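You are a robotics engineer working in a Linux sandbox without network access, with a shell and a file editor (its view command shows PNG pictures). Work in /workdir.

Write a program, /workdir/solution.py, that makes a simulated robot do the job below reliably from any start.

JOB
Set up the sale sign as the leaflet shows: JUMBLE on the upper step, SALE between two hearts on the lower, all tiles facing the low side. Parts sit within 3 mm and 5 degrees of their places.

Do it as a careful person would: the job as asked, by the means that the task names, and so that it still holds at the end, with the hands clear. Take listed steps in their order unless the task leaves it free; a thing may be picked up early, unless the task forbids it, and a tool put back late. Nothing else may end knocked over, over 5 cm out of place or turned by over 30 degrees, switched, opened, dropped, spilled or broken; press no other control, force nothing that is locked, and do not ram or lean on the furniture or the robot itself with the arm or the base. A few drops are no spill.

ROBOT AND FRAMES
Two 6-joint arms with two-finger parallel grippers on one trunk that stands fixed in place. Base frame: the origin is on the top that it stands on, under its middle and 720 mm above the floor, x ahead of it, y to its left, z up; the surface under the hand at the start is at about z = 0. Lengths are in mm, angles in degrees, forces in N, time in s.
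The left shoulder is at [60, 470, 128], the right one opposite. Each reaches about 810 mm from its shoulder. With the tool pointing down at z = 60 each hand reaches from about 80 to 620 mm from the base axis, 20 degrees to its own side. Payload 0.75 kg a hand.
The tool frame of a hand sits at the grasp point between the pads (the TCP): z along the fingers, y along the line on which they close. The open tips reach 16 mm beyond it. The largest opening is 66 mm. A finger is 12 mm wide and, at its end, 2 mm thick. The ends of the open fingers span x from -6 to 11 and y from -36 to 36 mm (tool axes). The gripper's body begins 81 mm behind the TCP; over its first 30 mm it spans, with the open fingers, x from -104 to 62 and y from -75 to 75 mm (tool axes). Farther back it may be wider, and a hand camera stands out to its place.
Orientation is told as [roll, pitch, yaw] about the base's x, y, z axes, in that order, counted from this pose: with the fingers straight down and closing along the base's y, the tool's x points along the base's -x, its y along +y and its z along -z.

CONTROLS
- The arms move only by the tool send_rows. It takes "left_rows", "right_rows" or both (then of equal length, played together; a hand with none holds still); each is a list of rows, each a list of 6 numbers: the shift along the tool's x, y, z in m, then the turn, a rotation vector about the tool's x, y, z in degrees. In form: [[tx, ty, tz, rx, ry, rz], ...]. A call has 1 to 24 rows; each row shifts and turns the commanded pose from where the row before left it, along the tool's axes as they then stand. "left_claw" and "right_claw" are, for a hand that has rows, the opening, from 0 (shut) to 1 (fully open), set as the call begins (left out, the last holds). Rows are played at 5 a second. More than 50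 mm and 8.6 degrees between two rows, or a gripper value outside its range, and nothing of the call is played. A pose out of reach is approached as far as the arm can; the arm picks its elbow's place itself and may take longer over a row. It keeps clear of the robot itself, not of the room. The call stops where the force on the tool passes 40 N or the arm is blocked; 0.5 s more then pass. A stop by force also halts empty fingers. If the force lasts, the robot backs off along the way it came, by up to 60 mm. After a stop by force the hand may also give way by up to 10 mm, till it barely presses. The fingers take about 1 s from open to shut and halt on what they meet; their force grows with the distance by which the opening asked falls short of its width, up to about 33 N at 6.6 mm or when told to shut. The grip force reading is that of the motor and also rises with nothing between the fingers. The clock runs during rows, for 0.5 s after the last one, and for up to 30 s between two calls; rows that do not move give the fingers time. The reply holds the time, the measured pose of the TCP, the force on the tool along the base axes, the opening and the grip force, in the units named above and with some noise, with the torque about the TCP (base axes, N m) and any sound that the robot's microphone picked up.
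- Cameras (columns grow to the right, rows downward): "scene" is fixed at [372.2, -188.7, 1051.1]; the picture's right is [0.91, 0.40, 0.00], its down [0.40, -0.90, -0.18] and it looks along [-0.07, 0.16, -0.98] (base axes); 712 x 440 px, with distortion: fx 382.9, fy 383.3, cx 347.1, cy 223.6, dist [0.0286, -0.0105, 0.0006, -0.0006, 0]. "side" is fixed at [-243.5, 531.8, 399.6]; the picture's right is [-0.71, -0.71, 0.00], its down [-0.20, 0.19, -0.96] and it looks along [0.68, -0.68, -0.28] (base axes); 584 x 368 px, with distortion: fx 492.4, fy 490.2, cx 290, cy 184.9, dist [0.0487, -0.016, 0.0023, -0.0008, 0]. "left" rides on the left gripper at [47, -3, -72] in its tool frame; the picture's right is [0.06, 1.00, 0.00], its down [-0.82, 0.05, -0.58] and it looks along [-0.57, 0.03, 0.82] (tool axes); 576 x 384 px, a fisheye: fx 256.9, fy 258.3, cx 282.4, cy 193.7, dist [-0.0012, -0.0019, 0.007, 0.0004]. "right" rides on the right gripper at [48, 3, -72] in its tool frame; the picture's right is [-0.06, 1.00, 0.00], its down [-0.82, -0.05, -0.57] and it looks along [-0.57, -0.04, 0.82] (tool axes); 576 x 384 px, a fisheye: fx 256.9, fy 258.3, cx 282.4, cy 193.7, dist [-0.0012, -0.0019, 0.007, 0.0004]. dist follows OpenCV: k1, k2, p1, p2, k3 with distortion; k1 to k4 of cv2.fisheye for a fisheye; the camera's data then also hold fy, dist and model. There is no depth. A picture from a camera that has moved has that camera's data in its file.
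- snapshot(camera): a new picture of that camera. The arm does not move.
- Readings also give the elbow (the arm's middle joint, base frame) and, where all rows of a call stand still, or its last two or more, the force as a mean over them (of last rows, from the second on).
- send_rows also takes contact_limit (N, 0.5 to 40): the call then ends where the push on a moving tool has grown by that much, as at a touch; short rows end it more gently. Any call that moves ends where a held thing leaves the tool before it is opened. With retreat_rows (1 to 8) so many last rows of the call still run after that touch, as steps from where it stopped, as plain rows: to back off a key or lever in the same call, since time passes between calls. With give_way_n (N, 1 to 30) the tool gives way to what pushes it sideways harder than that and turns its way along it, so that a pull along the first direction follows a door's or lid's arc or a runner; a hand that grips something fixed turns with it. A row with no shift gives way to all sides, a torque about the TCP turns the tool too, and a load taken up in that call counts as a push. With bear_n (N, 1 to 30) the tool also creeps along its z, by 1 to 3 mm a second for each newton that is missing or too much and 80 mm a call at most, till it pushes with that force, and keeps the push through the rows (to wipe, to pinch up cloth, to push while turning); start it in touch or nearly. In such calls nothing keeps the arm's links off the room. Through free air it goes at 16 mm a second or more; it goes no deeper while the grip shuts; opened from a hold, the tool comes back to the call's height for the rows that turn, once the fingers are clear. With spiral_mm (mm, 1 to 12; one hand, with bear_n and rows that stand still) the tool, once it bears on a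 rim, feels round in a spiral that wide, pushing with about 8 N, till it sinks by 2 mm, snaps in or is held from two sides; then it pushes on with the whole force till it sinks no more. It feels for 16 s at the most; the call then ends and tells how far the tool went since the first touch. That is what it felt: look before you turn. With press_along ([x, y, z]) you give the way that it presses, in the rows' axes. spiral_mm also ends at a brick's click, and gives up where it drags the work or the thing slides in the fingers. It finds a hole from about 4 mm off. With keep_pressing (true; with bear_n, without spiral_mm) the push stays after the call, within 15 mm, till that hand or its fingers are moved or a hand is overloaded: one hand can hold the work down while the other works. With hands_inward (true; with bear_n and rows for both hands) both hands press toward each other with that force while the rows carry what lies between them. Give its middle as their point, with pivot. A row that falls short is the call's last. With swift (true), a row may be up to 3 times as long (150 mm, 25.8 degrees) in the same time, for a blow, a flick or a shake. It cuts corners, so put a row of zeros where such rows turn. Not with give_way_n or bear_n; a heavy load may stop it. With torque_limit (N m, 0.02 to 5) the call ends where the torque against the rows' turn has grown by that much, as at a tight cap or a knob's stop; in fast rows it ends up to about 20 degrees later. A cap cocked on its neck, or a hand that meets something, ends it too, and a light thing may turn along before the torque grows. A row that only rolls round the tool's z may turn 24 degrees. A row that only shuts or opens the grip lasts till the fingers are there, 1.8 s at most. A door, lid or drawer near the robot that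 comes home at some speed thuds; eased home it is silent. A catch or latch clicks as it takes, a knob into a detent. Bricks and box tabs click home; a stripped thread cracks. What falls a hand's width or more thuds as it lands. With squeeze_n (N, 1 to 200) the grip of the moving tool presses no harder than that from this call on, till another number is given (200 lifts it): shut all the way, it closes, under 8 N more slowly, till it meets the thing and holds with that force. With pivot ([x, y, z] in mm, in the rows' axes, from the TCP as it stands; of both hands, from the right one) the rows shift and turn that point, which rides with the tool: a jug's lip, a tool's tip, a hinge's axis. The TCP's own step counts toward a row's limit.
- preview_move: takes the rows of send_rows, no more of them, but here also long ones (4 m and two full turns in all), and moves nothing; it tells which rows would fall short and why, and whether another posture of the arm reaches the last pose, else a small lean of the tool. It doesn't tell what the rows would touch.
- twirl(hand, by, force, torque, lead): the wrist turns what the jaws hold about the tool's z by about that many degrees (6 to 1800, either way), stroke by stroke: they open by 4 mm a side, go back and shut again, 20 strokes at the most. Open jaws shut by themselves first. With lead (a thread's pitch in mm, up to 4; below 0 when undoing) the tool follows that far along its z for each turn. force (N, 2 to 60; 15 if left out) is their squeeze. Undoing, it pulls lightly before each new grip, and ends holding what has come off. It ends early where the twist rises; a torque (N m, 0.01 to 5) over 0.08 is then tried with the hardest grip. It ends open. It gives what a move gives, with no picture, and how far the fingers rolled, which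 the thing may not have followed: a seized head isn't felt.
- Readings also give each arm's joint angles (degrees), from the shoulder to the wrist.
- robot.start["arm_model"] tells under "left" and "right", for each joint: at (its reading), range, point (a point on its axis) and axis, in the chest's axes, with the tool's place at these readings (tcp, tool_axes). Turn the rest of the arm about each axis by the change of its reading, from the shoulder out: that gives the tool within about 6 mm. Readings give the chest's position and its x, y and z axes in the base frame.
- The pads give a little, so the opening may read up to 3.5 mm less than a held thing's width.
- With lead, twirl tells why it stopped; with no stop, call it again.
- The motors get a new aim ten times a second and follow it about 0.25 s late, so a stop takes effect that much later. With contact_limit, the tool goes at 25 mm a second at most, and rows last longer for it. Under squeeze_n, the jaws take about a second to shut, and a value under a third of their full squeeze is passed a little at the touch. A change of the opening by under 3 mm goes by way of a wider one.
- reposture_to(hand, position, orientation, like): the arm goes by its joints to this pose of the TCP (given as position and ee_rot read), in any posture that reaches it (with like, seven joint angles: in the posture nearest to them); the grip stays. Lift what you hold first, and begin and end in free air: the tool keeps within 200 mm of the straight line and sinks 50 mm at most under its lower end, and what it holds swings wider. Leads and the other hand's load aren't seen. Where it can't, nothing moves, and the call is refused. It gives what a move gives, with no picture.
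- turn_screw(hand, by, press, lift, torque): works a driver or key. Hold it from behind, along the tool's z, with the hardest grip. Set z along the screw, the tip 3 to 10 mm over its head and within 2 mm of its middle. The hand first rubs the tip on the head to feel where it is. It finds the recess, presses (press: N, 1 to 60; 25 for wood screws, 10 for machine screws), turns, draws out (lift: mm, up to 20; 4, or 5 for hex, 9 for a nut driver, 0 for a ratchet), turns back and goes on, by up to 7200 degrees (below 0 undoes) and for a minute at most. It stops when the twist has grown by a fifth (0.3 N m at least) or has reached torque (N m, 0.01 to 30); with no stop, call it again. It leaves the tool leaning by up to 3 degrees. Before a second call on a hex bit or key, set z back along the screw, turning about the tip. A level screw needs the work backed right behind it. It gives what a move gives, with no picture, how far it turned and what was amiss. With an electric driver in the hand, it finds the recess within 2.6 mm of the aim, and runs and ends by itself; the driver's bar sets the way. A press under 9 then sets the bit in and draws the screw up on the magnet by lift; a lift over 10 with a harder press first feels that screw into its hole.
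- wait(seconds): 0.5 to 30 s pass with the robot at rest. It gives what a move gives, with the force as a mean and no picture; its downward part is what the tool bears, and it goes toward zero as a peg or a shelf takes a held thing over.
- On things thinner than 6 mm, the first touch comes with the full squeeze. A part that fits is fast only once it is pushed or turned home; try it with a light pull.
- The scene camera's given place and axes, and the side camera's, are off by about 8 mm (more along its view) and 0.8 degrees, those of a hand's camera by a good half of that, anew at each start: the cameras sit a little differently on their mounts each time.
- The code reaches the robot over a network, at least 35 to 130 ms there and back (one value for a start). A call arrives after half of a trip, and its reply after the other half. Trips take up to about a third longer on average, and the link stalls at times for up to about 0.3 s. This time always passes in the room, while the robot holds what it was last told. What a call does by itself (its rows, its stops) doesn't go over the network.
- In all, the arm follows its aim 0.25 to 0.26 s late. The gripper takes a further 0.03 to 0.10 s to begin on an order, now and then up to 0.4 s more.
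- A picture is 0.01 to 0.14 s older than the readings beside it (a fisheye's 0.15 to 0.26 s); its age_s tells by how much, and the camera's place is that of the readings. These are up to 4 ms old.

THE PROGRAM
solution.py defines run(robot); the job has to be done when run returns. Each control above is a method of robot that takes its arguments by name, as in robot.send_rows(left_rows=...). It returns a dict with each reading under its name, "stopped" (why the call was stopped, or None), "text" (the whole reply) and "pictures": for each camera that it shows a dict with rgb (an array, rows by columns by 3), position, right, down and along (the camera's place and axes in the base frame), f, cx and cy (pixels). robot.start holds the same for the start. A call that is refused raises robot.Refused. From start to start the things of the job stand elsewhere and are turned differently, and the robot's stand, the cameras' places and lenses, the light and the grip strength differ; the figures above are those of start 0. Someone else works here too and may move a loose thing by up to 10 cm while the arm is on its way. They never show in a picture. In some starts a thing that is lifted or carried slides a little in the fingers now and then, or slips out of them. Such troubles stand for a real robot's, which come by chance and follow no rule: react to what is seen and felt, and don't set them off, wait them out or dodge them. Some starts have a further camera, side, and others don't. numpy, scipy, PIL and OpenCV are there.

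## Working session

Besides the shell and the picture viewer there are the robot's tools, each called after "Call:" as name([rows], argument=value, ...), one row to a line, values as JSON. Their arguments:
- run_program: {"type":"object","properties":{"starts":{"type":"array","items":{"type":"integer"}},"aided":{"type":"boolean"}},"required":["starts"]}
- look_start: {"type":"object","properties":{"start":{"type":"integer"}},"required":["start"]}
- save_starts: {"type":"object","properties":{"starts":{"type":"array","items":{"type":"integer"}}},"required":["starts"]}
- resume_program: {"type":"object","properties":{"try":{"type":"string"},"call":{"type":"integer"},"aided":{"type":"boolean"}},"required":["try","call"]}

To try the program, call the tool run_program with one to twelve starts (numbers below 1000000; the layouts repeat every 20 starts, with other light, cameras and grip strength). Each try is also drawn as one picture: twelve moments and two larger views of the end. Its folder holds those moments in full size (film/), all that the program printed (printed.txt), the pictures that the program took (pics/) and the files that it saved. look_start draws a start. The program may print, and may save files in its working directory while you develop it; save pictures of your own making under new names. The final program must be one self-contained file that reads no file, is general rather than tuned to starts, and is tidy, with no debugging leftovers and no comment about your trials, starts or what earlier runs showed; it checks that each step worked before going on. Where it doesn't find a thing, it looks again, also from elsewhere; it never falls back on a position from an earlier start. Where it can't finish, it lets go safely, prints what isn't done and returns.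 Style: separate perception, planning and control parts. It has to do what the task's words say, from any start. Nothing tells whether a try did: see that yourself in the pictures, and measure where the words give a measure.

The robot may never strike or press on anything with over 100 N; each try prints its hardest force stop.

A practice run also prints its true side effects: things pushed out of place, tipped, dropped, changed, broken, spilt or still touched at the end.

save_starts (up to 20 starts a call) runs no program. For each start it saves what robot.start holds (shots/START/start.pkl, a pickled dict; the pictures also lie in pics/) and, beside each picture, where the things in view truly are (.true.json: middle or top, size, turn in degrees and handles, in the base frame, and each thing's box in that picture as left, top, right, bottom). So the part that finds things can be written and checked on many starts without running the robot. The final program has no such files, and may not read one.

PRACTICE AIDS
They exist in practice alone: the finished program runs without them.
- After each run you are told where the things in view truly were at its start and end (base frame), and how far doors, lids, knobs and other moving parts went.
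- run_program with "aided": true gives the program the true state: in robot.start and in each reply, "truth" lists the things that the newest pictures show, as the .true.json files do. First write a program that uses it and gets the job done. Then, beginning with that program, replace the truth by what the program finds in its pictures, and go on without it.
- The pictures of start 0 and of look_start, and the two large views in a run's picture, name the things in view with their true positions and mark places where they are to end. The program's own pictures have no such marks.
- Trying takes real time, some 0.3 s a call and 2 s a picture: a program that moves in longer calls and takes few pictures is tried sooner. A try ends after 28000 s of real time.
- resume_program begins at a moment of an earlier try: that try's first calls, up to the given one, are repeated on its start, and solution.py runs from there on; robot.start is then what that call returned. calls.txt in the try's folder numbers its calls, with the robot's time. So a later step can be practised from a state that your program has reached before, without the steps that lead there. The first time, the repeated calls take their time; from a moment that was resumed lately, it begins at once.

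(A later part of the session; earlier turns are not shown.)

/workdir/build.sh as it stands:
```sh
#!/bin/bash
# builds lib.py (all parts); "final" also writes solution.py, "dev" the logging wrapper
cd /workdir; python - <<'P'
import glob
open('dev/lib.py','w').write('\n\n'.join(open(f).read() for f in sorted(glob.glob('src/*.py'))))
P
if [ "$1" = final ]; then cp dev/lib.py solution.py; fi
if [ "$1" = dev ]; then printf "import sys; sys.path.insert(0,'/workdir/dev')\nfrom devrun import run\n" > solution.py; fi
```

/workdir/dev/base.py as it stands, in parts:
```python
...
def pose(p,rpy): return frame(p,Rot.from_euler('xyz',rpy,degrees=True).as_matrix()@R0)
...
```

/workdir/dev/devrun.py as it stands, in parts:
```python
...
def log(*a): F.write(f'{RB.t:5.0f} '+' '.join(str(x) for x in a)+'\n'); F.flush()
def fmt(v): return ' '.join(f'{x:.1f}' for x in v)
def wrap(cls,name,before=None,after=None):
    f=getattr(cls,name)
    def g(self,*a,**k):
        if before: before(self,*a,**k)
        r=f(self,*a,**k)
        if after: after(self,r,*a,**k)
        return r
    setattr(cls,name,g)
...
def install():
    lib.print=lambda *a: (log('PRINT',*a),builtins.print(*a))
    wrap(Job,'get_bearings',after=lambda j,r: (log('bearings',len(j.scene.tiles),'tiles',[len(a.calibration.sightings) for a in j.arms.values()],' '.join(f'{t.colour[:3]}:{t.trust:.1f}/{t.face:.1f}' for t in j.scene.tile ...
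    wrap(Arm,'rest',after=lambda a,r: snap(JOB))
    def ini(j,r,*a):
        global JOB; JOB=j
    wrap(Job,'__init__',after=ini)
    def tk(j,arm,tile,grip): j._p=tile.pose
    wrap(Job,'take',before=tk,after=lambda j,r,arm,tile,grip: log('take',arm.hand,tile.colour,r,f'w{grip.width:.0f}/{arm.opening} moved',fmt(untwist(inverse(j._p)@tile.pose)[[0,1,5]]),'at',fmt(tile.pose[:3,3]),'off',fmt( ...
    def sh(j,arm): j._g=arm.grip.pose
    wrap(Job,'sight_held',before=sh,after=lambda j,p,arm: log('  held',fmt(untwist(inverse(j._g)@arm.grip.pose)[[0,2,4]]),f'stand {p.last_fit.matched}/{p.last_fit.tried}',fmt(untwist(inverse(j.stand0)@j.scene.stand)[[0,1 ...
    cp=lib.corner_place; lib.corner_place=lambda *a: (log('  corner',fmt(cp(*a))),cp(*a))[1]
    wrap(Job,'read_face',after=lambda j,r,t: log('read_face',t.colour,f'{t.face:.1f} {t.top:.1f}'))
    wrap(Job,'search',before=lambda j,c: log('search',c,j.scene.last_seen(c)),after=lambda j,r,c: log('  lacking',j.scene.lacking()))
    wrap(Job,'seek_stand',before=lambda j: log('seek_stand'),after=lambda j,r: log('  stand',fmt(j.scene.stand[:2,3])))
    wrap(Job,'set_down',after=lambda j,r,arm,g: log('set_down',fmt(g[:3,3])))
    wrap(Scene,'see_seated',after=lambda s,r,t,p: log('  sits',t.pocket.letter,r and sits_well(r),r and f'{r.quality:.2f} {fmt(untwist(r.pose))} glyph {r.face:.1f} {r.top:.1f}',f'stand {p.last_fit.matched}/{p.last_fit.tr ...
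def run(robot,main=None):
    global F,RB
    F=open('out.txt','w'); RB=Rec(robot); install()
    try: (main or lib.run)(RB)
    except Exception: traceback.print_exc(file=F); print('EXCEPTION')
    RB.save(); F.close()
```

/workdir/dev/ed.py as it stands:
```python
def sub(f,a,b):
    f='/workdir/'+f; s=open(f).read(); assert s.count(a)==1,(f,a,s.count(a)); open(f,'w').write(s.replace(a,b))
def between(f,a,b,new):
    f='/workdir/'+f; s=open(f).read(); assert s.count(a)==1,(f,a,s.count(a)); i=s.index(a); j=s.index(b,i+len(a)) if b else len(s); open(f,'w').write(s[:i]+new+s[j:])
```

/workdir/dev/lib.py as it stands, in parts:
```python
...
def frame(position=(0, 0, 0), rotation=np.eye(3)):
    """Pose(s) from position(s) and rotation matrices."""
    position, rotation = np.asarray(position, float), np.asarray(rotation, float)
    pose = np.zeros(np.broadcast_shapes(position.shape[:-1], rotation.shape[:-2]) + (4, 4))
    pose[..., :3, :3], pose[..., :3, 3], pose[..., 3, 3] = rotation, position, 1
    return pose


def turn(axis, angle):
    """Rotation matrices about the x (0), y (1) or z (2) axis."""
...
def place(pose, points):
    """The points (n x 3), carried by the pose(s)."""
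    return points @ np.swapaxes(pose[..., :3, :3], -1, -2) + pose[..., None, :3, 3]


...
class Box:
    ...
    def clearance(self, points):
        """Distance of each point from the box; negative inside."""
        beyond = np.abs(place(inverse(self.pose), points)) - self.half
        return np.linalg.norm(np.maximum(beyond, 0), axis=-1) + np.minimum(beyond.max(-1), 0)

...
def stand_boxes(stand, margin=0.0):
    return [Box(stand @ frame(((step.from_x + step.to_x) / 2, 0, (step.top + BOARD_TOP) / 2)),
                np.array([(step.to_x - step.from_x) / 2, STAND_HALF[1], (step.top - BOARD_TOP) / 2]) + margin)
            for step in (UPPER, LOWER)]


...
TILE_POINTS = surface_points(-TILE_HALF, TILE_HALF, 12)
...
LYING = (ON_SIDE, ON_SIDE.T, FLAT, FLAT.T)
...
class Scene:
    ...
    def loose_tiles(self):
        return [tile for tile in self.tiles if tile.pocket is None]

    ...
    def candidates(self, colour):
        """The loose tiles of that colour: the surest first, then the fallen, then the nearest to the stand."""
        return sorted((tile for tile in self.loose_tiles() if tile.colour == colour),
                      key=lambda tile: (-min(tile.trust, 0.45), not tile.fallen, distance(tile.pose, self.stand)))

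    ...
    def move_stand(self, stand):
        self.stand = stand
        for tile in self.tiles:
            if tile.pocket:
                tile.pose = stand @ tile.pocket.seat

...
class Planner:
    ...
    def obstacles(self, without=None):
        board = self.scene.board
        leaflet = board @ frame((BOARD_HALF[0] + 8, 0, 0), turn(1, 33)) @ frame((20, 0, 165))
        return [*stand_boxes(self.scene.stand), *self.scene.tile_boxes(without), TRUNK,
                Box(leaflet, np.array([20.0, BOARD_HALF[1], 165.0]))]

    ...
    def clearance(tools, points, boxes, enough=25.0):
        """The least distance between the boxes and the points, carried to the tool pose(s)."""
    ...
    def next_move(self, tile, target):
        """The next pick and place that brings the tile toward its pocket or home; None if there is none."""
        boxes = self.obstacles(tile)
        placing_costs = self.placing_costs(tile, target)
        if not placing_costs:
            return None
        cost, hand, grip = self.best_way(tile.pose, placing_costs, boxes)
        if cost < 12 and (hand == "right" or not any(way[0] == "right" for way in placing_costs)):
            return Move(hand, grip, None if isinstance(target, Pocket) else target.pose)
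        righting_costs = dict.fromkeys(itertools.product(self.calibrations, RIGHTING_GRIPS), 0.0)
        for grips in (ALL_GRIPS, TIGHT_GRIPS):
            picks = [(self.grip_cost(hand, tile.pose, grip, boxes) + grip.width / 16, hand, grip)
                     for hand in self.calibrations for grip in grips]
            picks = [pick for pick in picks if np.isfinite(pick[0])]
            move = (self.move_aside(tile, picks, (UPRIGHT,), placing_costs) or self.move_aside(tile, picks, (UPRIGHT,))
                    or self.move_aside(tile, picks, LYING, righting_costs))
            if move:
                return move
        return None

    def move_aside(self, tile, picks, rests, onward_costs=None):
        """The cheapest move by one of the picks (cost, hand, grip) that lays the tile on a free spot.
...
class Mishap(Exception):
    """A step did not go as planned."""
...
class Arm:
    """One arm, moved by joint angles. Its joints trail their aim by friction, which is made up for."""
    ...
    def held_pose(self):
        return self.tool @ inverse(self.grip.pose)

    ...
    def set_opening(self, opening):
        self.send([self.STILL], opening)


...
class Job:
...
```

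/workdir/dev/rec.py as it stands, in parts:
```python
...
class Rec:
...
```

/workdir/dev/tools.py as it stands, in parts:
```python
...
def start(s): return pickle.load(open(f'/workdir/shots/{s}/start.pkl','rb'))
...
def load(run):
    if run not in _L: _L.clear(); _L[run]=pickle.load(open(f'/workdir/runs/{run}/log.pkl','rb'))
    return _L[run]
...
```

```bash
cd /workdir && cat > dev/faults.py <<'E'
"""dev only: makes the program's own mishaps (drops, wrong beliefs) to exercise its recovery"""
from tools import *
import lib
CFG=json.load(open('/workdir/dev/faults.json'))
def install(log,fmt,RB):
    rng=np.random.default_rng(int(np.asarray(RB.start['pictures']['left']['rgb'],np.int64).sum())+CFG.get('seed',0))
    RB.limit=CFG['limit']; S=dict(due=None,takes=0,last=-9,stand=rng.integers(*CFG['stand_at']) if rng.random()<CFG['stand'] else -1,drops=0)
    take=Job.take
    def take2(j,arm,tile,grip):
        S['takes']+=1; S['due']=None
        r=take(j,arm,tile,grip)
        if r and not tile.fallen and S['takes']-S['last']>1 and S['takes']>CFG.get('from',0) and S['drops']<CFG.get('drops',9) and rng.random()<CFG['drop']: S['due']=rng.integers(0,4); S['last']=S['takes']
        return r
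    Job.take=take2
    follow=Arm.follow
    def follow2(a,path,opening=None,touching=False):
        if a.tile and S['due'] is not None and not touching and len(path)>2:
            S['due']-=1
            if S['due']<0:
                S['due']=None; S['drops']+=1; k=rng.integers(1,len(path)-1)
                follow(a,path[:k]); log('FAULT drop',a.tile.colour,'at',fmt(a.held_pose[:3,3])); follow(a,path[k:k+1],a.grip.width+8); a.set_opening(a.grip.width+8); a.set_opening(0)
                raise Mishap('(injected) it left the tool')
        return follow(a,path,opening,touching)
    Arm.follow=follow2
    adv=Job.advance
    def adv2(j,target):
        sc=j.scene; c=sc.candidates(target.colour)
        if S['takes']==S['stand']:
            S['stand']=-1
            for _ in range(200):
                a=rng.uniform(0,2*np.pi); d=rng.uniform(30,100); new=frame((d*np.cos(a),d*np.sin(a),0))@sc.stand@frame(rotation=turn(2,rng.uniform(-15,15)))
                if all(b.clearance(place(t.pose,TILE_POINTS)).min()>10 for b in stand_boxes(new) for t in sc.loose_tiles()):
                    log('FAULT stand believed at',fmt(new[:2,3]),'not',fmt(sc.stand[:2,3])); sc.move_stand(new); break
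        elif c and not c[0].fallen and S['takes']-S['last']>1 and rng.random()<CFG['move']:
            t=c[0] if rng.random()<.7 else sc.loose_tiles()[rng.integers(len(sc.loose_tiles()))]; S['last']=S['takes']
            for _ in range(200):
                a=rng.uniform(0,2*np.pi); d=rng.uniform(15,100); new=frame((d*np.cos(a),d*np.sin(a),0))@t.pose@frame(rotation=turn(2,rng.uniform(-40,40)))
                if j.planner.clearance(new,TILE_POINTS,[b for b in j.planner.obstacles(t)])>8:
                    log('FAULT',t.colour,'believed at',fmt(new[:2,3]),'not',fmt(t.pose[:2,3])); t.pose=new; break
        return adv(j,target)
    Job.advance=adv2
E
echo '{"limit":650,"drop":0.35,"move":0.12,"stand":0.35,"stand_at":[2,8]}' > dev/faults.json
cat > /tmp/e2.py <<'E'
from ed import *
sub('dev/devrun.py','''RB=Rec(robot); install()
''','''RB=Rec(robot); install()
    import os
    if os.path.exists('/workdir/dev/faults.json'):
        import faults; faults.install(log,fmt,RB)
''')
sub('dev/devrun.py','''    wrap(Job,'seek_stand',''','''    def told(s,c): return ' | '.join(f"{fmt(t['centre'])} size {fmt(t['size'])}" for t in RB.truth or [] if t['name'].startswith(c.replace('white','heart')))
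    wrap(Scene,'note_stray',after=lambda s,r,ps,c,spot: log('  stray',c,len(ps),'spot',fmt(spot),'truth',told(s,c)))
    wrap(Scene,'add',after=lambda s,t,g: JOB.surveyed and log('  add',t.colour,fmt(t.pose[:3,3]),'up',fmt(t.pose[2,:3]),f'q{g.quality:.2f} face {t.face:.1f} top {t.top:.1f}'))
    wrap(Job,'seek_stand',''')
sub('src/50_plan.py','''            move = (self.move_aside(tile, picks, (UPRIGHT,), placing_costs) or self.move_aside(tile, picks, (UPRIGHT,))
                    or self.move_aside(tile, picks, LYING, righting_costs))
''','''            move = (self.move_aside(tile, picks, (UPRIGHT,), placing_costs)
                    or self.move_aside(tile, picks, (UPRIGHT,)) or self.move_aside(tile, picks, LYING, righting_costs))
''')
E
PYTHONPATH=dev python /tmp/e2.py; ./build.sh dev; python dev/unused.py; sed -n 1480p dev/lib.py; cat solution.py
```

```text
long 1480 121
ENTRY_CATCH = [(4, 3.5, 2, 14.3, 11.2), (4, 3.5, -1.5, 14, 11), (3.5, 2.5, -3.5, 13.4, 10.6), (1.5, 0.5, -4.5, 12.4, 10),
import sys; sys.path.insert(0,'/workdir/dev')
from devrun import run
```

```bash
cd /workdir && PYTHONPATH=dev python - <<'E'
from ed import *
sub('src/50_plan.py','''(3.5, 2.5, -3.5, 13.4, 10.6), (1.5, 0.5, -4.5, 12.4, 10),
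               (-0.3,''','''(3.5, 2.5, -3.5, 13.4, 10.6),
               (1.5, 0.5, -4.5, 12.4, 10), (-0.3,''')
E
./build.sh dev; python dev/unused.py; cd dev && python -c "import devrun, faults"
```

```text
(no output)
```

Call:
run_program(starts=[44,45,46,47,48,49,50,51,53,55,56,59], aided=true)

```text
start 44: the program ran to its end; ended at 653 s after 411 calls; force stops 0; side effects: none; picture: runs/011_start44/film.png
truly, at the start (base frame, mm): red letter tile middle [525.0, 108.0, 42.0], turned -99.0 degrees; orange letter tile middle [413.0, -419.0, 42.0], turned 87.0 degrees; yellow letter tile middle [368.0, -313.0, 42.0], turned -3.0 degrees; green letter tile middle [480.0, 195.0, 42.0], turned -86.0 degrees; blue letter tile middle [275.0, -313.0, 42.0], turned 152.0 degrees; purple letter tile middle [270.0, 108.0, 42.0], turned -106.0 degrees; heart tile middle [310.0, 195.0, 42.0], turned -108.0 degrees; teal letter tile middle [355.0, 108.0, 42.0], turned -78.0 degrees; pink letter tile middle [480.0, -415.0, 42.0], turned -99.0 degrees; blue letter tile middle [513.0, -316.0, 42.0], turned -36.0 degrees; purple letter tile middle [440.0, 108.0, 42.0], turned -72.0 degrees; heart tile middle [385.0, 214.0, 42.0], turned 74.0 degrees; stepped sign stand middle [367.0, -110.0, 51.0], turned -90.0 degrees; cream job board middle [395.0, -110.0, 6.0], turned -90.0 degrees; brown letter tile middle [440.0, -328.0, 42.0], turned -78.0 degrees; grey letter tile middle [310.0, -415.0, 42.0], turned -91.0 degrees
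truly, at the end (base frame, mm): red letter tile middle [257.0, 9.0, 21.0], turned 60.0 degrees; orange letter tile middle [257.0, -81.0, 21.0], turned 120.0 degrees; yellow letter tile middle [395.0, -86.0, 106.0], turned -90.0 degrees; green letter tile middle [395.0, -134.0, 106.0], turned -90.0 degrees; blue letter tile middle [395.0, -182.0, 106.0], turned -90.0 degrees; purple letter tile middle [270.0, 108.0, 42.0], turned -106.0 degrees; heart tile middle [310.0, 195.0, 42.0], turned -108.0 degrees; teal letter tile middle [355.0, 108.0, 42.0], turned -78.0 degrees; pink letter tile middle [480.0, -415.0, 42.0], turned -99.0 degrees; blue letter tile middle [513.0, -316.0, 42.0], turned -36.0 degrees; purple letter tile middle [440.0, 108.0, 42.0], turned -72.0 degrees; heart tile middle [385.0, 214.0, 42.0], turned 74.0 degrees; grey letter tile middle [310.0, -415.0, 42.0], turned -91.0 degrees; brown letter tile middle [440.0, -328.0, 42.0], turned -78.0 degrees; stepped sign stand middle [367.0, -110.0, 51.0], turned -90.0 degrees; cream job board middle [395.0, -110.0, 6.0], turned -90.0 degrees
Mishap: (injected) it left the tool
Mishap: no clear way for the left hand
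Mishap: no clear way for the left hand
Mishap: the stand doesn't show where it was
Mishap while clearing the hands: the tile doesn't show in the fingers
Mishap: no clear way for the right hand
Mishap: no clear way for the right hand
Mishap: no clear way for the right hand
Mishap: no clear way for the right hand
Mishap: no clear way for the right hand
Mishap: no clear way for the right hand
Mishap: no clear way for the right hand
Mishap: no clear way for the right hand
Mishap: no clear way for the right hand
Mishap: no clear way for the right hand
Mishap: no clear way for the right hand
Mishap: no clear way for the right hand
Mishap: no clear way for the right hand
Mishap: no clear way for the right hand
Mishap: no clear way for the right hand
Mishap: no clear way for the right hand
Mishap: no clear way for the right hand
Mishap: no clear way for the right hand
Mishap: no clear way for the right hand
Mishap: no clear way for the right hand
Mishap: no clear way for the right hand
Mishap: (injected) it left the tool
EXCEPTION

start 45: the program ran to its end; ended at 651 s after 427 calls; force stops 0; side effects: none; picture: runs/011_start45/film.png
truly, at the start (base frame, mm): red letter tile middle [525.0, 108.0, 42.0], turned -99.0 degrees; orange letter tile middle [395.0, -415.0, 42.0], turned -88.0 degrees; yellow letter tile middle [370.0, -345.0, 42.0], turned 44.0 degrees; green letter tile middle [480.0, 195.0, 42.0], turned -86.0 degrees; blue letter tile middle [270.0, -328.0, 42.0], turned -85.0 degrees; purple letter tile middle [270.0, 108.0, 42.0], turned -106.0 degrees; heart tile middle [310.0, 195.0, 42.0], turned -108.0 degrees; teal letter tile middle [368.0, 123.0, 42.0], turned -116.0 degrees; pink letter tile middle [480.0, -415.0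, 42.0], turned -99.0 degrees; blue letter tile middle [525.0, -328.0, 42.0], turned -100.0 degrees; purple letter tile middle [440.0, 108.0, 42.0], turned -72.0 degrees; heart tile middle [395.0, 195.0, 42.0], turned -91.0 degrees; stepped sign stand middle [367.0, -110.0, 51.0], turned -90.0 degrees; cream job board middle [395.0, -110.0, 6.0], turned -90.0 degrees; brown letter tile middle [440.0, -328.0, 42.0], turned -78.0 degrees; grey letter tile middle [310.0, -415.0, 42.0], turned -91.0 degrees
truly, at the end (base frame, mm): red letter tile middle [395.0, 10.0, 106.0], turned -90.0 degrees; orange letter tile middle [395.0, -38.0, 106.0], turned -90.0 degrees; yellow letter tile middle [395.0, -86.0, 106.0], turned -90.0 degrees; green letter tile middle [395.0, -134.0, 106.0], turned -90.0 degrees; blue letter tile middle [395.0, -182.0, 106.0], turned -90.0 degrees; purple letter tile middle [270.0, 108.0, 42.0], turned -106.0 degrees; heart tile middle [310.0, 195.0, 42.0], turned -108.0 degrees; teal letter tile middle [339.0, -38.0, 56.0], turned -90.0 degrees; pink letter tile middle [480.0, -415.0, 42.0], turned -99.0 degrees; blue letter tile middle [525.0, -328.0, 42.0], turned -100.0 degrees; purple letter tile middle [395.0, -230.0, 106.0], turned -90.0 degrees; heart tile middle [339.0, 10.0, 56.0], turned -90.0 degrees; brown letter tile middle [440.0, -328.0, 42.0], turned -78.0 degrees; grey letter tile middle [310.0, -415.0, 42.0], turned -91.0 degrees; stepped sign stand middle [367.0, -110.0, 51.0], turned -90.0 degrees; cream job board middle [395.0, -110.0, 6.0], turned -90.0 degrees
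Mishap: (injected) it left the tool
Mishap: the fingers did not get round the tile
EXCEPTION

start 46: the program ran to its end; ended at 650 s after 382 calls; force stops 1, the hardest at 41 N; side effects: none; picture: runs/011_start46/film.png
truly, at the start (base frame, mm): red letter tile middle [535.0, 104.0, 42.0], turned -67.0 degrees; orange letter tile middle [410.0, -413.0, 42.0], turned 57.0 degrees; yellow letter tile middle [355.0, -328.0, 42.0], turned -95.0 degrees; green letter tile middle [480.0, 195.0, 42.0], turned -86.0 degrees; blue letter tile middle [280.0, -346.0, 42.0], turned -39.0 degrees; purple letter tile middle [270.0, 108.0, 42.0], turned -106.0 degrees; heart tile middle [326.0, 194.0, 42.0], turned -70.0 degrees; teal letter tile middle [355.0, 108.0, 42.0], turned -78.0 degrees; pink letter tile middle [480.0, -415.0, 42.0], turned -99.0 degrees; blue letter tile middle [525.0, -328.0, 42.0], turned -100.0 degrees; purple letter tile middle [440.0, 108.0, 42.0], turned -72.0 degrees; heart tile middle [395.0, 195.0, 42.0], turned -91.0 degrees; stepped sign stand middle [367.0, -110.0, 51.0], turned -90.0 degrees; cream job board middle [395.0, -110.0, 6.0], turned -90.0 degrees; brown letter tile middle [440.0, -328.0, 42.0], turned -78.0 degrees; grey letter tile middle [310.0, -415.0, 42.0], turned -91.0 degrees
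truly, at the end (base frame, mm): red letter tile middle [394.0, 10.0, 106.0], turned -90.0 degrees; orange letter tile middle [286.0, 40.0, 21.0], turned -156.0 degrees; yellow letter tile middle [355.0, -328.0, 42.0], turned -95.0 degrees; green letter tile middle [480.0, 195.0, 42.0], turned -86.0 degrees; blue letter tile middle [280.0, -346.0, 42.0], turned -39.0 degrees; purple letter tile middle [269.0, 114.0, 42.0], turned -105.0 degrees; heart tile middle [326.0, 194.0, 42.0], turned -70.0 degrees; teal letter tile middle [355.0, 108.0, 42.0], turned -78.0 degrees; pink letter tile middle [480.0, -415.0, 42.0], turned -99.0 degrees; blue letter tile middle [525.0, -328.0, 42.0], turned -100.0 degrees; purple letter tile middle [440.0, 108.0, 42.0], turned -72.0 degrees; heart tile middle [395.0, 195.0, 42.0], turned -91.0 degrees; stepped sign stand middle [367.0, -110.0, 51.0], turned -90.0 degrees; cream job board middle [395.0, -110.0, 6.0], turned -90.0 degrees; brown letter tile middle [440.0, -328.0, 42.0], turned -78.0 degrees; sale sign leaflet middle [690.0, -110.0, 133.0], turned -90.0 degrees
Mishap: (injected) it left the tool
Mishap: the tile did not get down to the board
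Mishap while clearing the hands: the tile did not get down to the board
Mishap while clearing the hands: the tile did not get down to the board
Mishap while clearing the hands: the tile did not get down to the board
Mishap while clearing the hands: the tile did not get down to the board
Mishap: the fingers did not get round the tile
Mishap: the fingers did not get round the tile
Mishap: the fingers did not get round the tile
Mishap: the fingers did not get round the tile
EXCEPTION

start 47: the program ran to its end; ended at 651 s after 415 calls; force stops 0; side effects: sign tile is still touched; picture: runs/011_start47/film.png
truly, at the start (base frame, mm): red letter tile middle [507.0, 96.0, 42.0], turned -152.0 degrees; orange letter tile middle [395.0, -415.0, 42.0], turned -88.0 degrees; yellow letter tile middle [355.0, -328.0, 42.0], turned -95.0 degrees; green letter tile middle [464.0, 181.0, 42.0], turned 55.0 degrees; blue letter tile middle [270.0, -328.0, 42.0], turned -85.0 degrees; purple letter tile middle [270.0, 108.0, 42.0], turned -106.0 degrees; heart tile middle [310.0, 195.0, 42.0], turned -108.0 degrees; teal letter tile middle [355.0, 108.0, 42.0], turned -78.0 degrees; pink letter tile middle [480.0, -415.0, 42.0], turned -99.0 degrees; blue letter tile middle [505.0, -319.0, 42.0], turned 84.0 degrees; purple letter tile middle [440.0, 108.0, 42.0], turned -72.0 degrees; heart tile middle [395.0, 195.0, 42.0], turned -91.0 degrees; stepped sign stand middle [367.0, -110.0, 51.0], turned -90.0 degrees; cream job board middle [395.0, -110.0, 6.0], turned -90.0 degrees; brown letter tile middle [440.0, -328.0, 42.0], turned -78.0 degrees; grey letter tile middle [310.0, -415.0, 42.0], turned -91.0 degrees
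truly, at the end (base frame, mm): red letter tile middle [396.0, 11.0, 106.0], turned -90.0 degrees; orange letter tile middle [255.0, -67.0, 33.0], turned -112.0 degrees; yellow letter tile middle [395.0, -38.0, 106.0], turned -90.0 degrees; green letter tile middle [464.0, 181.0, 42.0], turned 55.0 degrees; blue letter tile middle [270.0, -328.0, 42.0], turned -86.0 degrees; purple letter tile middle [270.0, 108.0, 42.0], turned -106.0 degrees; heart tile middle [310.0, 195.0, 42.0], turned -108.0 degrees; teal letter tile middle [355.0, 108.0, 42.0], turned -78.0 degrees; pink letter tile middle [480.0, -415.0, 42.0], turned -99.0 degrees; blue letter tile middle [505.0, -319.0, 42.0], turned 84.0 degrees; purple letter tile middle [440.0, 108.0, 42.0], turned -72.0 degrees; heart tile middle [395.0, 195.0, 42.0], turned -91.0 degrees; stepped sign stand middle [368.0, -110.0, 51.0], turned -90.0 degrees; cream job board middle [395.0, -110.0, 6.0], turned -90.0 degrees; sale sign leaflet middle [694.0, -108.0, 133.0], turned -91.0 degrees; brown letter tile middle [440.0, -328.0, 42.0], turned -78.0 degrees
Mishap: the stand doesn't show where it was
Mishap: no clear way for the right hand
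Mishap: no clear way for the right hand
Mishap: (injected) it left the tool
Mishap: (injected) it left the tool
Mishap: the stand doesn't show where it was
Mishap while clearing the hands: no clear way for the right hand
Mishap while clearing the hands: the tile doesn't show in the fingers
Mishap while clearing the hands: the tile doesn't show in the fingers
Mishap while clearing the hands: the tile doesn't show in the fingers
EXCEPTION

start 48: the program ran to its end; ended at 656 s after 429 calls; force stops 0; side effects: none; picture: runs/011_start48/film.png
truly, at the start (base frame, mm): red letter tile middle [525.0, 108.0, 42.0], turned -99.0 degrees; orange letter tile middle [395.0, -415.0, 42.0], turned -88.0 degrees; yellow letter tile middle [355.0, -328.0, 42.0], turned -95.0 degrees; green letter tile middle [480.0, 195.0, 42.0], turned -86.0 degrees; blue letter tile middle [270.0, -328.0, 42.0], turned -85.0 degrees; purple letter tile middle [270.0, 108.0, 42.0], turned -106.0 degrees; heart tile middle [310.0, 195.0, 42.0], turned -108.0 degrees; teal letter tile middle [373.0, 124.0, 42.0], turned 17.0 degrees; pink letter tile middle [480.0, -415.0, 42.0], turned -99.0 degrees; blue letter tile middle [545.0, -312.0, 42.0], turned 66.0 degrees; purple letter tile middle [440.0, 108.0, 42.0], turned -72.0 degrees; heart tile middle [395.0, 195.0, 42.0], turned -91.0 degrees; stepped sign stand middle [367.0, -110.0, 51.0], turned -90.0 degrees; cream job board middle [395.0, -110.0, 6.0], turned -90.0 degrees; brown letter tile middle [440.0, -328.0, 42.0], turned -78.0 degrees; grey letter tile middle [310.0, -415.0, 42.0], turned -91.0 degrees
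truly, at the end (base frame, mm): red letter tile middle [395.0, 10.0, 106.0], turned -90.0 degrees; orange letter tile middle [395.0, -38.0, 106.0], turned -90.0 degrees; yellow letter tile middle [395.0, -86.0, 106.0], turned -90.0 degrees; green letter tile middle [395.0, -134.0, 106.0], turned -90.0 degrees; blue letter tile middle [395.0, -182.0, 106.0], turned -90.0 degrees; purple letter tile middle [270.0, 108.0, 42.0], turned -106.0 degrees; heart tile middle [310.0, 195.0, 42.0], turned -108.0 degrees; teal letter tile middle [373.0, 124.0, 42.0], turned 17.0 degrees; pink letter tile middle [480.0, -415.0, 42.0], turned -99.0 degrees; blue letter tile middle [545.0, -312.0, 42.0], turned 66.0 degrees; purple letter tile middle [330.0, -59.0, 49.0], turned -4.0 degrees; heart tile middle [395.0, 195.0, 42.0], turned -91.0 degrees; stepped sign stand middle [367.0, -110.0, 51.0], turned -90.0 degrees; grey letter tile middle [310.0, -415.0, 42.0], turned -91.0 degrees; cream job board middle [395.0, -110.0, 6.0], turned -90.0 degrees; brown letter tile middle [440.0, -328.0, 42.0], turned -78.0 degrees
Mishap: (injected) it left the tool
Mishap: (injected) it left the tool
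Mishap: (injected) it left the tool
Mishap: (injected) it left the tool
EXCEPTION

start 49: the program ran to its end; ended at 651 s after 352 calls; force stops 0; side effects: none; picture: runs/011_start49/film.png
truly, at the start (base frame, mm): red letter tile middle [525.0, 58.0, 42.0], turned -99.0 degrees; orange letter tile middle [395.0, -465.0, 42.0], turned -88.0 degrees; yellow letter tile middle [355.0, -378.0, 42.0], turned -95.0 degrees; green letter tile middle [480.0, 145.0, 42.0], turned -86.0 degrees; blue letter tile middle [270.0, -378.0, 42.0], turned -85.0 degrees; purple letter tile middle [252.0, 72.0, 42.0], turned 150.0 degrees; heart tile middle [310.0, 145.0, 42.0], turned -108.0 degrees; teal letter tile middle [345.0, 66.0, 42.0], turned 29.0 degrees; pink letter tile middle [477.0, -450.0, 42.0], turned 75.0 degrees; blue letter tile middle [525.0, -378.0, 42.0], turned -100.0 degrees; purple letter tile middle [422.0, 52.0, 42.0], turned -41.0 degrees; heart tile middle [395.0, 145.0, 42.0], turned -91.0 degrees; stepped sign stand middle [367.0, -160.0, 51.0], turned -90.0 degrees; cream job board middle [395.0, -160.0, 6.0], turned -90.0 degrees; brown letter tile middle [440.0, -378.0, 42.0], turned -78.0 degrees; grey letter tile middle [310.0, -465.0, 42.0], turned -91.0 degrees
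truly, at the end (base frame, mm): red letter tile middle [251.0, -45.0, 21.0], turned 119.0 degrees; orange letter tile middle [395.0, -465.0, 42.0], turned -88.0 degrees; yellow letter tile middle [355.0, -378.0, 42.0], turned -95.0 degrees; green letter tile middle [480.0, 145.0, 42.0], turned -86.0 degrees; blue letter tile middle [270.0, -378.0, 42.0], turned -85.0 degrees; purple letter tile middle [252.0, 72.0, 42.0], turned 150.0 degrees; heart tile middle [310.0, 145.0, 42.0], turned -108.0 degrees; teal letter tile middle [345.0, 66.0, 42.0], turned 29.0 degrees; pink letter tile middle [477.0, -450.0, 42.0], turned 75.0 degrees; blue letter tile middle [525.0, -378.0, 42.0], turned -100.0 degrees; purple letter tile middle [441.0, 96.0, 21.0], turned -31.0 degrees; heart tile middle [395.0, 145.0, 42.0], turned -91.0 degrees; stepped sign stand middle [367.0, -160.0, 51.0], turned -90.0 degrees; cream job board middle [395.0, -160.0, 6.0], turned -90.0 degrees; brown letter tile middle [440.0, -378.0, 42.0], turned -78.0 degrees; grey letter tile middle [310.0, -465.0, 42.0], turned -91.0 degrees
Mishap: (injected) it left the tool
Mishap: no clear way for the right hand
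Mishap while clearing the hands: no clear way for the right hand
Mishap while clearing the hands: no clear way for the right hand
Mishap while clearing the hands: no clear way for the right hand
Mishap while clearing the hands: no clear way for the right hand
Mishap: no clear way for the right hand
Mishap while clearing the hands: no clear way for the right hand
Mishap while clearing the hands: no clear way for the right hand
Mishap while clearing the hands: no clear way for the right hand
Mishap while clearing the hands: no clear way for the right hand
Mishap: no clear way for the right hand
Mishap while clearing the hands: no clear way for the right hand
Mishap while clearing the hands: no clear way for the right hand
Mishap while clearing the hands: no clear way for the right hand
Mishap while clearing the hands: no clear way for the right hand
Mishap: no clear way for the right hand
Mishap while clearing the hands: no clear way for the right hand
Mishap while clearing the hands: no clear way for the right hand
Mishap while clearing the hands: no clear way for the right hand
Mishap while clearing the hands: no clear way for the right hand
Mishap: no clear way for the right hand
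Mishap while clearing the hands: no clear way for the right hand
Mishap while clearing the hands: no clear way for the right hand
Mishap while clearing the hands: no clear way for the right hand
Mishap while clearing the hands: no clear way for the right hand
Mishap: no clear way for the right hand
Mishap while clearing the hands: no clear way for the right hand
Mishap while clearing the hands: no clear way for the right hand
Mishap while clearing the hands: no clear way for the right hand
Mishap while clearing the hands: no clear way for the right hand
EXCEPTION

start 50: the program ran to its end; ended at 651 s after 415 calls; force stops 0; side effects: sign tile is still touched; sign tile does not stay where it was left; picture: runs/011_start50/film.png
truly, at the start (base frame, mm): red letter tile middle [525.0, 108.0, 42.0], turned -99.0 degrees; orange letter tile middle [395.0, -415.0, 42.0], turned -88.0 degrees; yellow letter tile middle [361.0, -348.0, 42.0], turned 53.0 degrees; green letter tile middle [480.0, 195.0, 42.0], turned -86.0 degrees; blue letter tile middle [251.0, -339.0, 42.0], turned -31.0 degrees; purple letter tile middle [270.0, 108.0, 42.0], turned -106.0 degrees; heart tile middle [311.0, 208.0, 42.0], turned -174.0 degrees; teal letter tile middle [355.0, 108.0, 42.0], turned -78.0 degrees; pink letter tile middle [472.0, -429.0, 42.0], turned -126.0 degrees; blue letter tile middle [512.0, -349.0, 42.0], turned -64.0 degrees; purple letter tile middle [440.0, 108.0, 42.0], turned -72.0 degrees; heart tile middle [394.0, 213.0, 42.0], turned -146.0 degrees; stepped sign stand middle [367.0, -110.0, 51.0], turned -90.0 degrees; cream job board middle [395.0, -110.0, 6.0], turned -90.0 degrees; brown letter tile middle [440.0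, -328.0, 42.0], turned -78.0 degrees; grey letter tile middle [310.0, -415.0, 42.0], turned -91.0 degrees
truly, at the end (base frame, mm): red letter tile middle [395.0, 10.0, 106.0], turned -90.0 degrees; orange letter tile middle [395.0, -38.0, 106.0], turned -90.0 degrees; yellow letter tile middle [395.0, -86.0, 106.0], turned -90.0 degrees; green letter tile middle [395.0, -134.0, 106.0], turned -90.0 degrees; blue letter tile middle [251.0, -339.0, 42.0], turned -31.0 degrees; purple letter tile middle [270.0, 108.0, 42.0], turned -106.0 degrees; heart tile middle [332.0, 5.0, 99.0], turned -86.0 degrees; teal letter tile middle [355.0, 108.0, 42.0], turned -78.0 degrees; pink letter tile middle [472.0, -429.0, 42.0], turned -126.0 degrees; blue letter tile middle [395.0, -182.0, 106.0], turned -90.0 degrees; purple letter tile middle [395.0, -230.0, 106.0], turned -90.0 degrees; heart tile middle [394.0, 213.0, 42.0], turned -146.0 degrees; stepped sign stand middle [367.0, -110.0, 51.0], turned -90.0 degrees; cream job board middle [395.0, -110.0, 6.0], turned -90.0 degrees; brown letter tile middle [440.0, -328.0, 42.0], turned -78.0 degrees; sale sign leaflet middle [697.0, -76.0, 133.0], turned -90.0 degrees
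Mishap: (injected) it left the tool
Mishap: (injected) it left the tool
Mishap: (injected) it left the tool
EXCEPTION

start 51: the program ran to its end; ended at 652 s after 441 calls; force stops 0; side effects: none; picture: runs/011_start51/film.png
truly, at the start (base frame, mm): red letter tile middle [544.0, 77.0, 42.0], turned -150.0 degrees; orange letter tile middle [395.0, -465.0, 42.0], turned -88.0 degrees; yellow letter tile middle [355.0, -378.0, 42.0], turned -95.0 degrees; green letter tile middle [480.0, 145.0, 42.0], turned -86.0 degrees; blue letter tile middle [270.0, -378.0, 42.0], turned -85.0 degrees; purple letter tile middle [270.0, 58.0, 42.0], turned -106.0 degrees; heart tile middle [297.0, 159.0, 42.0], turned 44.0 degrees; teal letter tile middle [355.0, 58.0, 42.0], turned -78.0 degrees; pink letter tile middle [480.0, -465.0, 42.0], turned -99.0 degrees; blue letter tile middle [525.0, -378.0, 42.0], turned -100.0 degrees; purple letter tile middle [440.0, 58.0, 42.0], turned -72.0 degrees; heart tile middle [395.0, 145.0, 42.0], turned -91.0 degrees; stepped sign stand middle [367.0, -160.0, 51.0], turned -90.0 degrees; cream job board middle [395.0, -160.0, 6.0], turned -90.0 degrees; brown letter tile middle [440.0, -378.0, 42.0], turned -78.0 degrees; grey letter tile middle [310.0, -465.0, 42.0], turned -91.0 degrees
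truly, at the end (base frame, mm): red letter tile middle [395.0, -40.0, 106.0], turned -90.0 degrees; orange letter tile middle [395.0, -88.0, 106.0], turned -90.0 degrees; yellow letter tile middle [395.0, -136.0, 106.0], turned -90.0 degrees; green letter tile middle [395.0, -184.0, 106.0], turned -90.0 degrees; blue letter tile middle [395.0, -232.0, 106.0], turned -90.0 degrees; purple letter tile middle [270.0, 58.0, 42.0], turned -106.0 degrees; heart tile middle [297.0, 159.0, 42.0], turned 44.0 degrees; teal letter tile middle [199.0, -34.0, 19.0], turned -90.0 degrees; pink letter tile middle [480.0, -465.0, 42.0], turned -99.0 degrees; blue letter tile middle [525.0, -378.0, 42.0], turned -100.0 degrees; purple letter tile middle [395.0, -280.0, 106.0], turned -90.0 degrees; heart tile middle [339.0, -40.0, 56.0], turned -90.0 degrees; stepped sign stand middle [367.0, -160.0, 51.0], turned -90.0 degrees; cream job board middle [395.0, -160.0, 6.0], turned -90.0 degrees; blue job board middle [215.0, -305.0, -194.0], turned -90.0 degrees; brown letter tile middle [440.0, -378.0, 42.0], turned -78.0 degrees
Mishap: (injected) it left the tool
Mishap: (injected) it left the tool
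Mishap: (injected) it left the tool
Mishap: (injected) it left the tool
EXCEPTION

start 53: the program ran to its end; ended at 652 s after 421 calls; force stops 0; side effects: none; picture: runs/011_start53/film.png
truly, at the start (base frame, mm): red letter tile middle [525.0, 108.0, 42.0], turned -99.0 degrees; orange letter tile middle [395.0, -415.0, 42.0], turned -88.0 degrees; yellow letter tile middle [355.0, -328.0, 42.0], turned -95.0 degrees; green letter tile middle [480.0, 195.0, 42.0], turned -86.0 degrees; blue letter tile middle [270.0, -328.0, 42.0], turned -85.0 degrees; purple letter tile middle [288.0, 124.0, 42.0], turned 0.0 degrees; heart tile middle [313.0, 182.0, 42.0], turned 77.0 degrees; teal letter tile middle [355.0, 108.0, 42.0], turned -78.0 degrees; pink letter tile middle [472.0, -434.0, 42.0], turned 47.0 degrees; blue letter tile middle [525.0, -328.0, 42.0], turned -100.0 degrees; purple letter tile middle [440.0, 108.0, 42.0], turned -72.0 degrees; heart tile middle [395.0, 195.0, 42.0], turned -91.0 degrees; stepped sign stand middle [367.0, -110.0, 51.0], turned -90.0 degrees; cream job board middle [395.0, -110.0, 6.0], turned -90.0 degrees; brown letter tile middle [440.0, -328.0, 42.0], turned -78.0 degrees; grey letter tile middle [310.0, -415.0, 42.0], turned -91.0 degrees
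truly, at the end (base frame, mm): red letter tile middle [395.0, 10.0, 106.0], turned -90.0 degrees; orange letter tile middle [395.0, -38.0, 106.0], turned -90.0 degrees; yellow letter tile middle [395.0, -86.0, 106.0], turned -90.0 degrees; green letter tile middle [395.0, -134.0, 106.0], turned -90.0 degrees; blue letter tile middle [395.0, -182.0, 106.0], turned -90.0 degrees; purple letter tile middle [288.0, 125.0, 42.0], turned -5.0 degrees; heart tile middle [240.0, 95.0, 21.0], turned 163.0 degrees; teal letter tile middle [306.0, 49.0, 35.0], turned -36.0 degrees; pink letter tile middle [339.0, -86.0, 56.0], turned -89.0 degrees; blue letter tile middle [525.0, -328.0, 42.0], turned -100.0 degrees; purple letter tile middle [395.0, -230.0, 106.0], turned -90.0 degrees; heart tile middle [339.0, 10.0, 56.0], turned -90.0 degrees; stepped sign stand middle [367.0, -110.0, 51.0], turned -90.0 degrees; cream job board middle [395.0, -110.0, 6.0], turned -90.0 degrees; brown letter tile middle [440.0, -328.0, 42.0], turned -78.0 degrees; grey letter tile middle [310.0, -415.0, 42.0], turned -91.0 degrees
Mishap: (injected) it left the tool
Mishap: (injected) it left the tool
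Mishap: the tile did not get down to the board
Mishap: (injected) it left the tool
EXCEPTION

start 55: the program ran to its end; ended at 651 s after 534 calls; force stops 0; side effects: none; picture: runs/011_start55/film.png
truly, at the start (base frame, mm): red letter tile middle [525.0, 108.0, 42.0], turned -99.0 degrees; orange letter tile middle [395.0, -415.0, 42.0], turned -88.0 degrees; yellow letter tile middle [355.0, -328.0, 42.0], turned -95.0 degrees; green letter tile middle [480.0, 195.0, 42.0], turned -86.0 degrees; blue letter tile middle [266.0, -346.0, 42.0], turned -100.0 degrees; purple letter tile middle [270.0, 108.0, 42.0], turned -106.0 degrees; heart tile middle [310.0, 195.0, 42.0], turned -108.0 degrees; teal letter tile middle [340.0, 98.0, 42.0], turned 41.0 degrees; pink letter tile middle [470.0, -412.0, 42.0], turned -2.0 degrees; blue letter tile middle [525.0, -328.0, 42.0], turned -100.0 degrees; purple letter tile middle [440.0, 108.0, 42.0], turned -72.0 degrees; heart tile middle [395.0, 195.0, 42.0], turned -91.0 degrees; stepped sign stand middle [367.0, -110.0, 51.0], turned -90.0 degrees; cream job board middle [395.0, -110.0, 6.0], turned -90.0 degrees; brown letter tile middle [440.0, -328.0, 42.0], turned -78.0 degrees; grey letter tile middle [310.0, -415.0, 42.0], turned -91.0 degrees
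truly, at the end (base frame, mm): red letter tile middle [395.0, 10.0, 106.0], turned -90.0 degrees; orange letter tile middle [276.0, -141.0, 33.0], turned -175.0 degrees; yellow letter tile middle [355.0, -328.0, 42.0], turned -95.0 degrees; green letter tile middle [480.0, 195.0, 42.0], turned -86.0 degrees; blue letter tile middle [266.0, -346.0, 42.0], turned -100.0 degrees; purple letter tile middle [270.0, 108.0, 42.0], turned -106.0 degrees; heart tile middle [310.0, 195.0, 42.0], turned -108.0 degrees; teal letter tile middle [340.0, 98.0, 42.0], turned 41.0 degrees; pink letter tile middle [470.0, -412.0, 42.0], turned -2.0 degrees; blue letter tile middle [525.0, -328.0, 42.0], turned -100.0 degrees; purple letter tile middle [440.0, 108.0, 42.0], turned -72.0 degrees; heart tile middle [395.0, 195.0, 42.0], turned -91.0 degrees; stepped sign stand middle [367.0, -110.0, 51.0], turned -90.0 degrees; cream job board middle [395.0, -110.0, 6.0], turned -90.0 degrees; brown letter tile middle [440.0, -328.0, 42.0], turned -78.0 degrees
ight hand
Mishap: no clear way for the right hand
Mishap: no clear way for the right hand
Mishap: no clear way for the right hand
Mishap: no clear way for the right hand
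Mishap: no clear way for the right hand
Mishap: no clear way for the right hand
Mishap: no clear way for the right hand
Mishap: no clear way for the right hand
Mishap: no clear way for the right hand
Mishap: no clear way for the right hand
Mishap: no clear way for the right hand
Mishap: no clear way for the right hand
Mishap: no clear way for the right hand
Mishap: no clear way for the right hand
Mishap: no clear way for the right hand
Mishap: no clear way for the right hand
Mishap: no clear way for the right hand
Mishap: no clear way for the right hand
Mishap: no clear way for the right hand
Mishap: no clear way for the right hand
Mishap: no clear way for the right hand
Mishap: no clear way for the right hand
Mishap: no clear way for the right hand
Mishap: no clear way for the right hand
Mishap: no clear way for the right hand
Mishap: no clear way for the right hand
Mishap: no clear way for the right hand
Mishap: no clear way for the right hand
Mishap: no clear way for the right hand
Mishap: no clear way for the right hand
Mishap: no clear way for the right hand
Mishap: no clear way for the right hand
Mishap: no clear way for the right hand
Mishap: no clear way for the right hand
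Mishap: no clear way for the right hand
Mishap: no clear way for the right hand
Mishap: no clear way for the right hand
Mishap: no clear way for the right hand
Mishap: no clear way for the right hand
Mishap: no clear way for the right hand
Mishap: no clear way for the right hand
Mishap: no clear way for the right hand
Mishap: no clear way for the right hand
Mishap: no clear way for the right hand
Mishap: no clear way for the right hand
Mishap: no clear way for the right hand
Mishap: no clear way for the right hand
Mishap: no clear way for the right hand
Mishap: no clear way for the right hand
Mishap: no clear way for the right hand
Mishap: no clear way for the right hand
Mishap: no clear way for the right hand
Mishap: no clear way for the right hand
Mishap: no clear way for the right hand
Mishap: no clear way for the right hand
Mishap: no clear way for the right hand
Mishap: no clear way for the right hand
Mishap: no clear way for the right hand
Mishap: no clear way for the right hand
Mishap: no clear way for the right hand
Mishap: no clear way for the right hand
Mishap: no clear way for the right hand
EXCEPTION

start 56: the program ran to its end; ended at 652 s after 444 calls; force stops 0; side effects: sign tile is still touched; picture: runs/011_start56/film.png
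truly, at the start (base frame, mm): red letter tile middle [475.0, 108.0, 42.0], turned -99.0 degrees; orange letter tile middle [345.0, -415.0, 42.0], turned -88.0 degrees; yellow letter tile middle [305.0, -328.0, 42.0], turned -95.0 degrees; green letter tile middle [430.0, 195.0, 42.0], turned -86.0 degrees; blue letter tile middle [220.0, -328.0, 42.0], turned -85.0 degrees; purple letter tile middle [220.0, 108.0, 42.0], turned -106.0 degrees; heart tile middle [260.0, 195.0, 42.0], turned -108.0 degrees; teal letter tile middle [305.0, 108.0, 42.0], turned -78.0 degrees; pink letter tile middle [430.0, -415.0, 42.0], turned -99.0 degrees; blue letter tile middle [486.0, -322.0, 42.0], turned 35.0 degrees; purple letter tile middle [390.0, 108.0, 42.0], turned -72.0 degrees; heart tile middle [345.0, 195.0, 42.0], turned -91.0 degrees; stepped sign stand middle [317.0, -110.0, 51.0], turned -90.0 degrees; cream job board middle [345.0, -110.0, 6.0], turned -90.0 degrees; brown letter tile middle [390.0, -328.0, 42.0], turned -78.0 degrees; sale sign leaflet middle [640.0, -110.0, 133.0], turned -90.0 degrees
truly, at the end (base frame, mm): red letter tile middle [345.0, 10.0, 106.0], turned -90.0 degrees; orange letter tile middle [345.0, -38.0, 106.0], turned -90.0 degrees; yellow letter tile middle [344.0, -86.0, 106.0], turned -90.0 degrees; green letter tile middle [345.0, -134.0, 106.0], turned -89.0 degrees; blue letter tile middle [345.0, -182.0, 106.0], turned -90.0 degrees; purple letter tile middle [220.0, 108.0, 42.0], turned -106.0 degrees; heart tile middle [260.0, 195.0, 42.0], turned -108.0 degrees; teal letter tile middle [288.0, -38.0, 56.0], turned -90.0 degrees; pink letter tile middle [284.0, -96.0, 209.0], turned -86.0 degrees; blue letter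 tile middle [486.0, -322.0, 42.0], turned 35.0 degrees; purple letter tile middle [345.0, -230.0, 106.0], turned -90.0 degrees; heart tile middle [289.0, 10.0, 56.0], turned -90.0 degrees; stepped sign stand middle [317.0, -110.0, 51.0], turned -90.0 degrees; cream job board middle [345.0, -110.0, 6.0], turned -90.0 degrees; brown letter tile middle [390.0, -328.0, 42.0], turned -78.0 degrees; grey letter tile middle [260.0, -415.0, 42.0], turned -91.0 degrees
Mishap: (injected) it left the tool
Mishap: (injected) it left the tool
Mishap: (injected) it left the tool
EXCEPTION

start 59: the program ran to its end; ended at 650 s after 433 calls; force stops 0; side effects: none; picture: runs/011_start59/film.png
truly, at the start (base frame, mm): red letter tile middle [525.0, 108.0, 42.0], turned -99.0 degrees; orange letter tile middle [386.0, -435.0, 42.0], turned 160.0 degrees; yellow letter tile middle [355.0, -328.0, 42.0], turned -95.0 degrees; green letter tile middle [480.0, 195.0, 42.0], turned -86.0 degrees; blue letter tile middle [270.0, -328.0, 42.0], turned -85.0 degrees; purple letter tile middle [270.0, 108.0, 42.0], turned -106.0 degrees; heart tile middle [310.0, 195.0, 42.0], turned -108.0 degrees; teal letter tile middle [355.0, 108.0, 42.0], turned -78.0 degrees; pink letter tile middle [496.0, -432.0, 42.0], turned 15.0 degrees; blue letter tile middle [525.0, -328.0, 42.0], turned -100.0 degrees; purple letter tile middle [440.0, 108.0, 42.0], turned -72.0 degrees; heart tile middle [395.0, 210.0, 42.0], turned 164.0 degrees; stepped sign stand middle [367.0, -110.0, 51.0], turned -90.0 degrees; cream job board middle [395.0, -110.0, 6.0], turned -90.0 degrees; brown letter tile middle [440.0, -328.0, 42.0], turned -78.0 degrees; grey letter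 tile middle [310.0, -415.0, 42.0], turned -91.0 degrees
truly, at the end (base frame, mm): red letter tile middle [395.0, 10.0, 106.0], turned -90.0 degrees; orange letter tile middle [395.0, -38.0, 106.0], turned -90.0 degrees; yellow letter tile middle [395.0, -86.0, 106.0], turned -90.0 degrees; green letter tile middle [395.0, -134.0, 106.0], turned -90.0 degrees; blue letter tile middle [395.0, -182.0, 106.0], turned -90.0 degrees; purple letter tile middle [270.0, 108.0, 42.0], turned -106.0 degrees; heart tile middle [310.0, 195.0, 42.0], turned -108.0 degrees; teal letter tile middle [339.0, -38.0, 56.0], turned -90.0 degrees; pink letter tile middle [496.0, -432.0, 42.0], turned 15.0 degrees; blue letter tile middle [525.0, -328.0, 42.0], turned -100.0 degrees; purple letter tile middle [395.0, -230.0, 106.0], turned -90.0 degrees; heart tile middle [339.0, 10.0, 56.0], turned -90.0 degrees; brown letter tile middle [440.0, -328.0, 42.0], turned -78.0 degrees; grey letter tile middle [310.0, -415.0, 42.0], turned -91.0 degrees; book middle [951.0, -473.0, 146.0], turned -87.0 degrees; book middle [946.0, -472.0, 122.0], turned -92.0 degrees
Mishap: (injected) it left the tool
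Mishap: (injected) it left the tool
EXCEPTION
```

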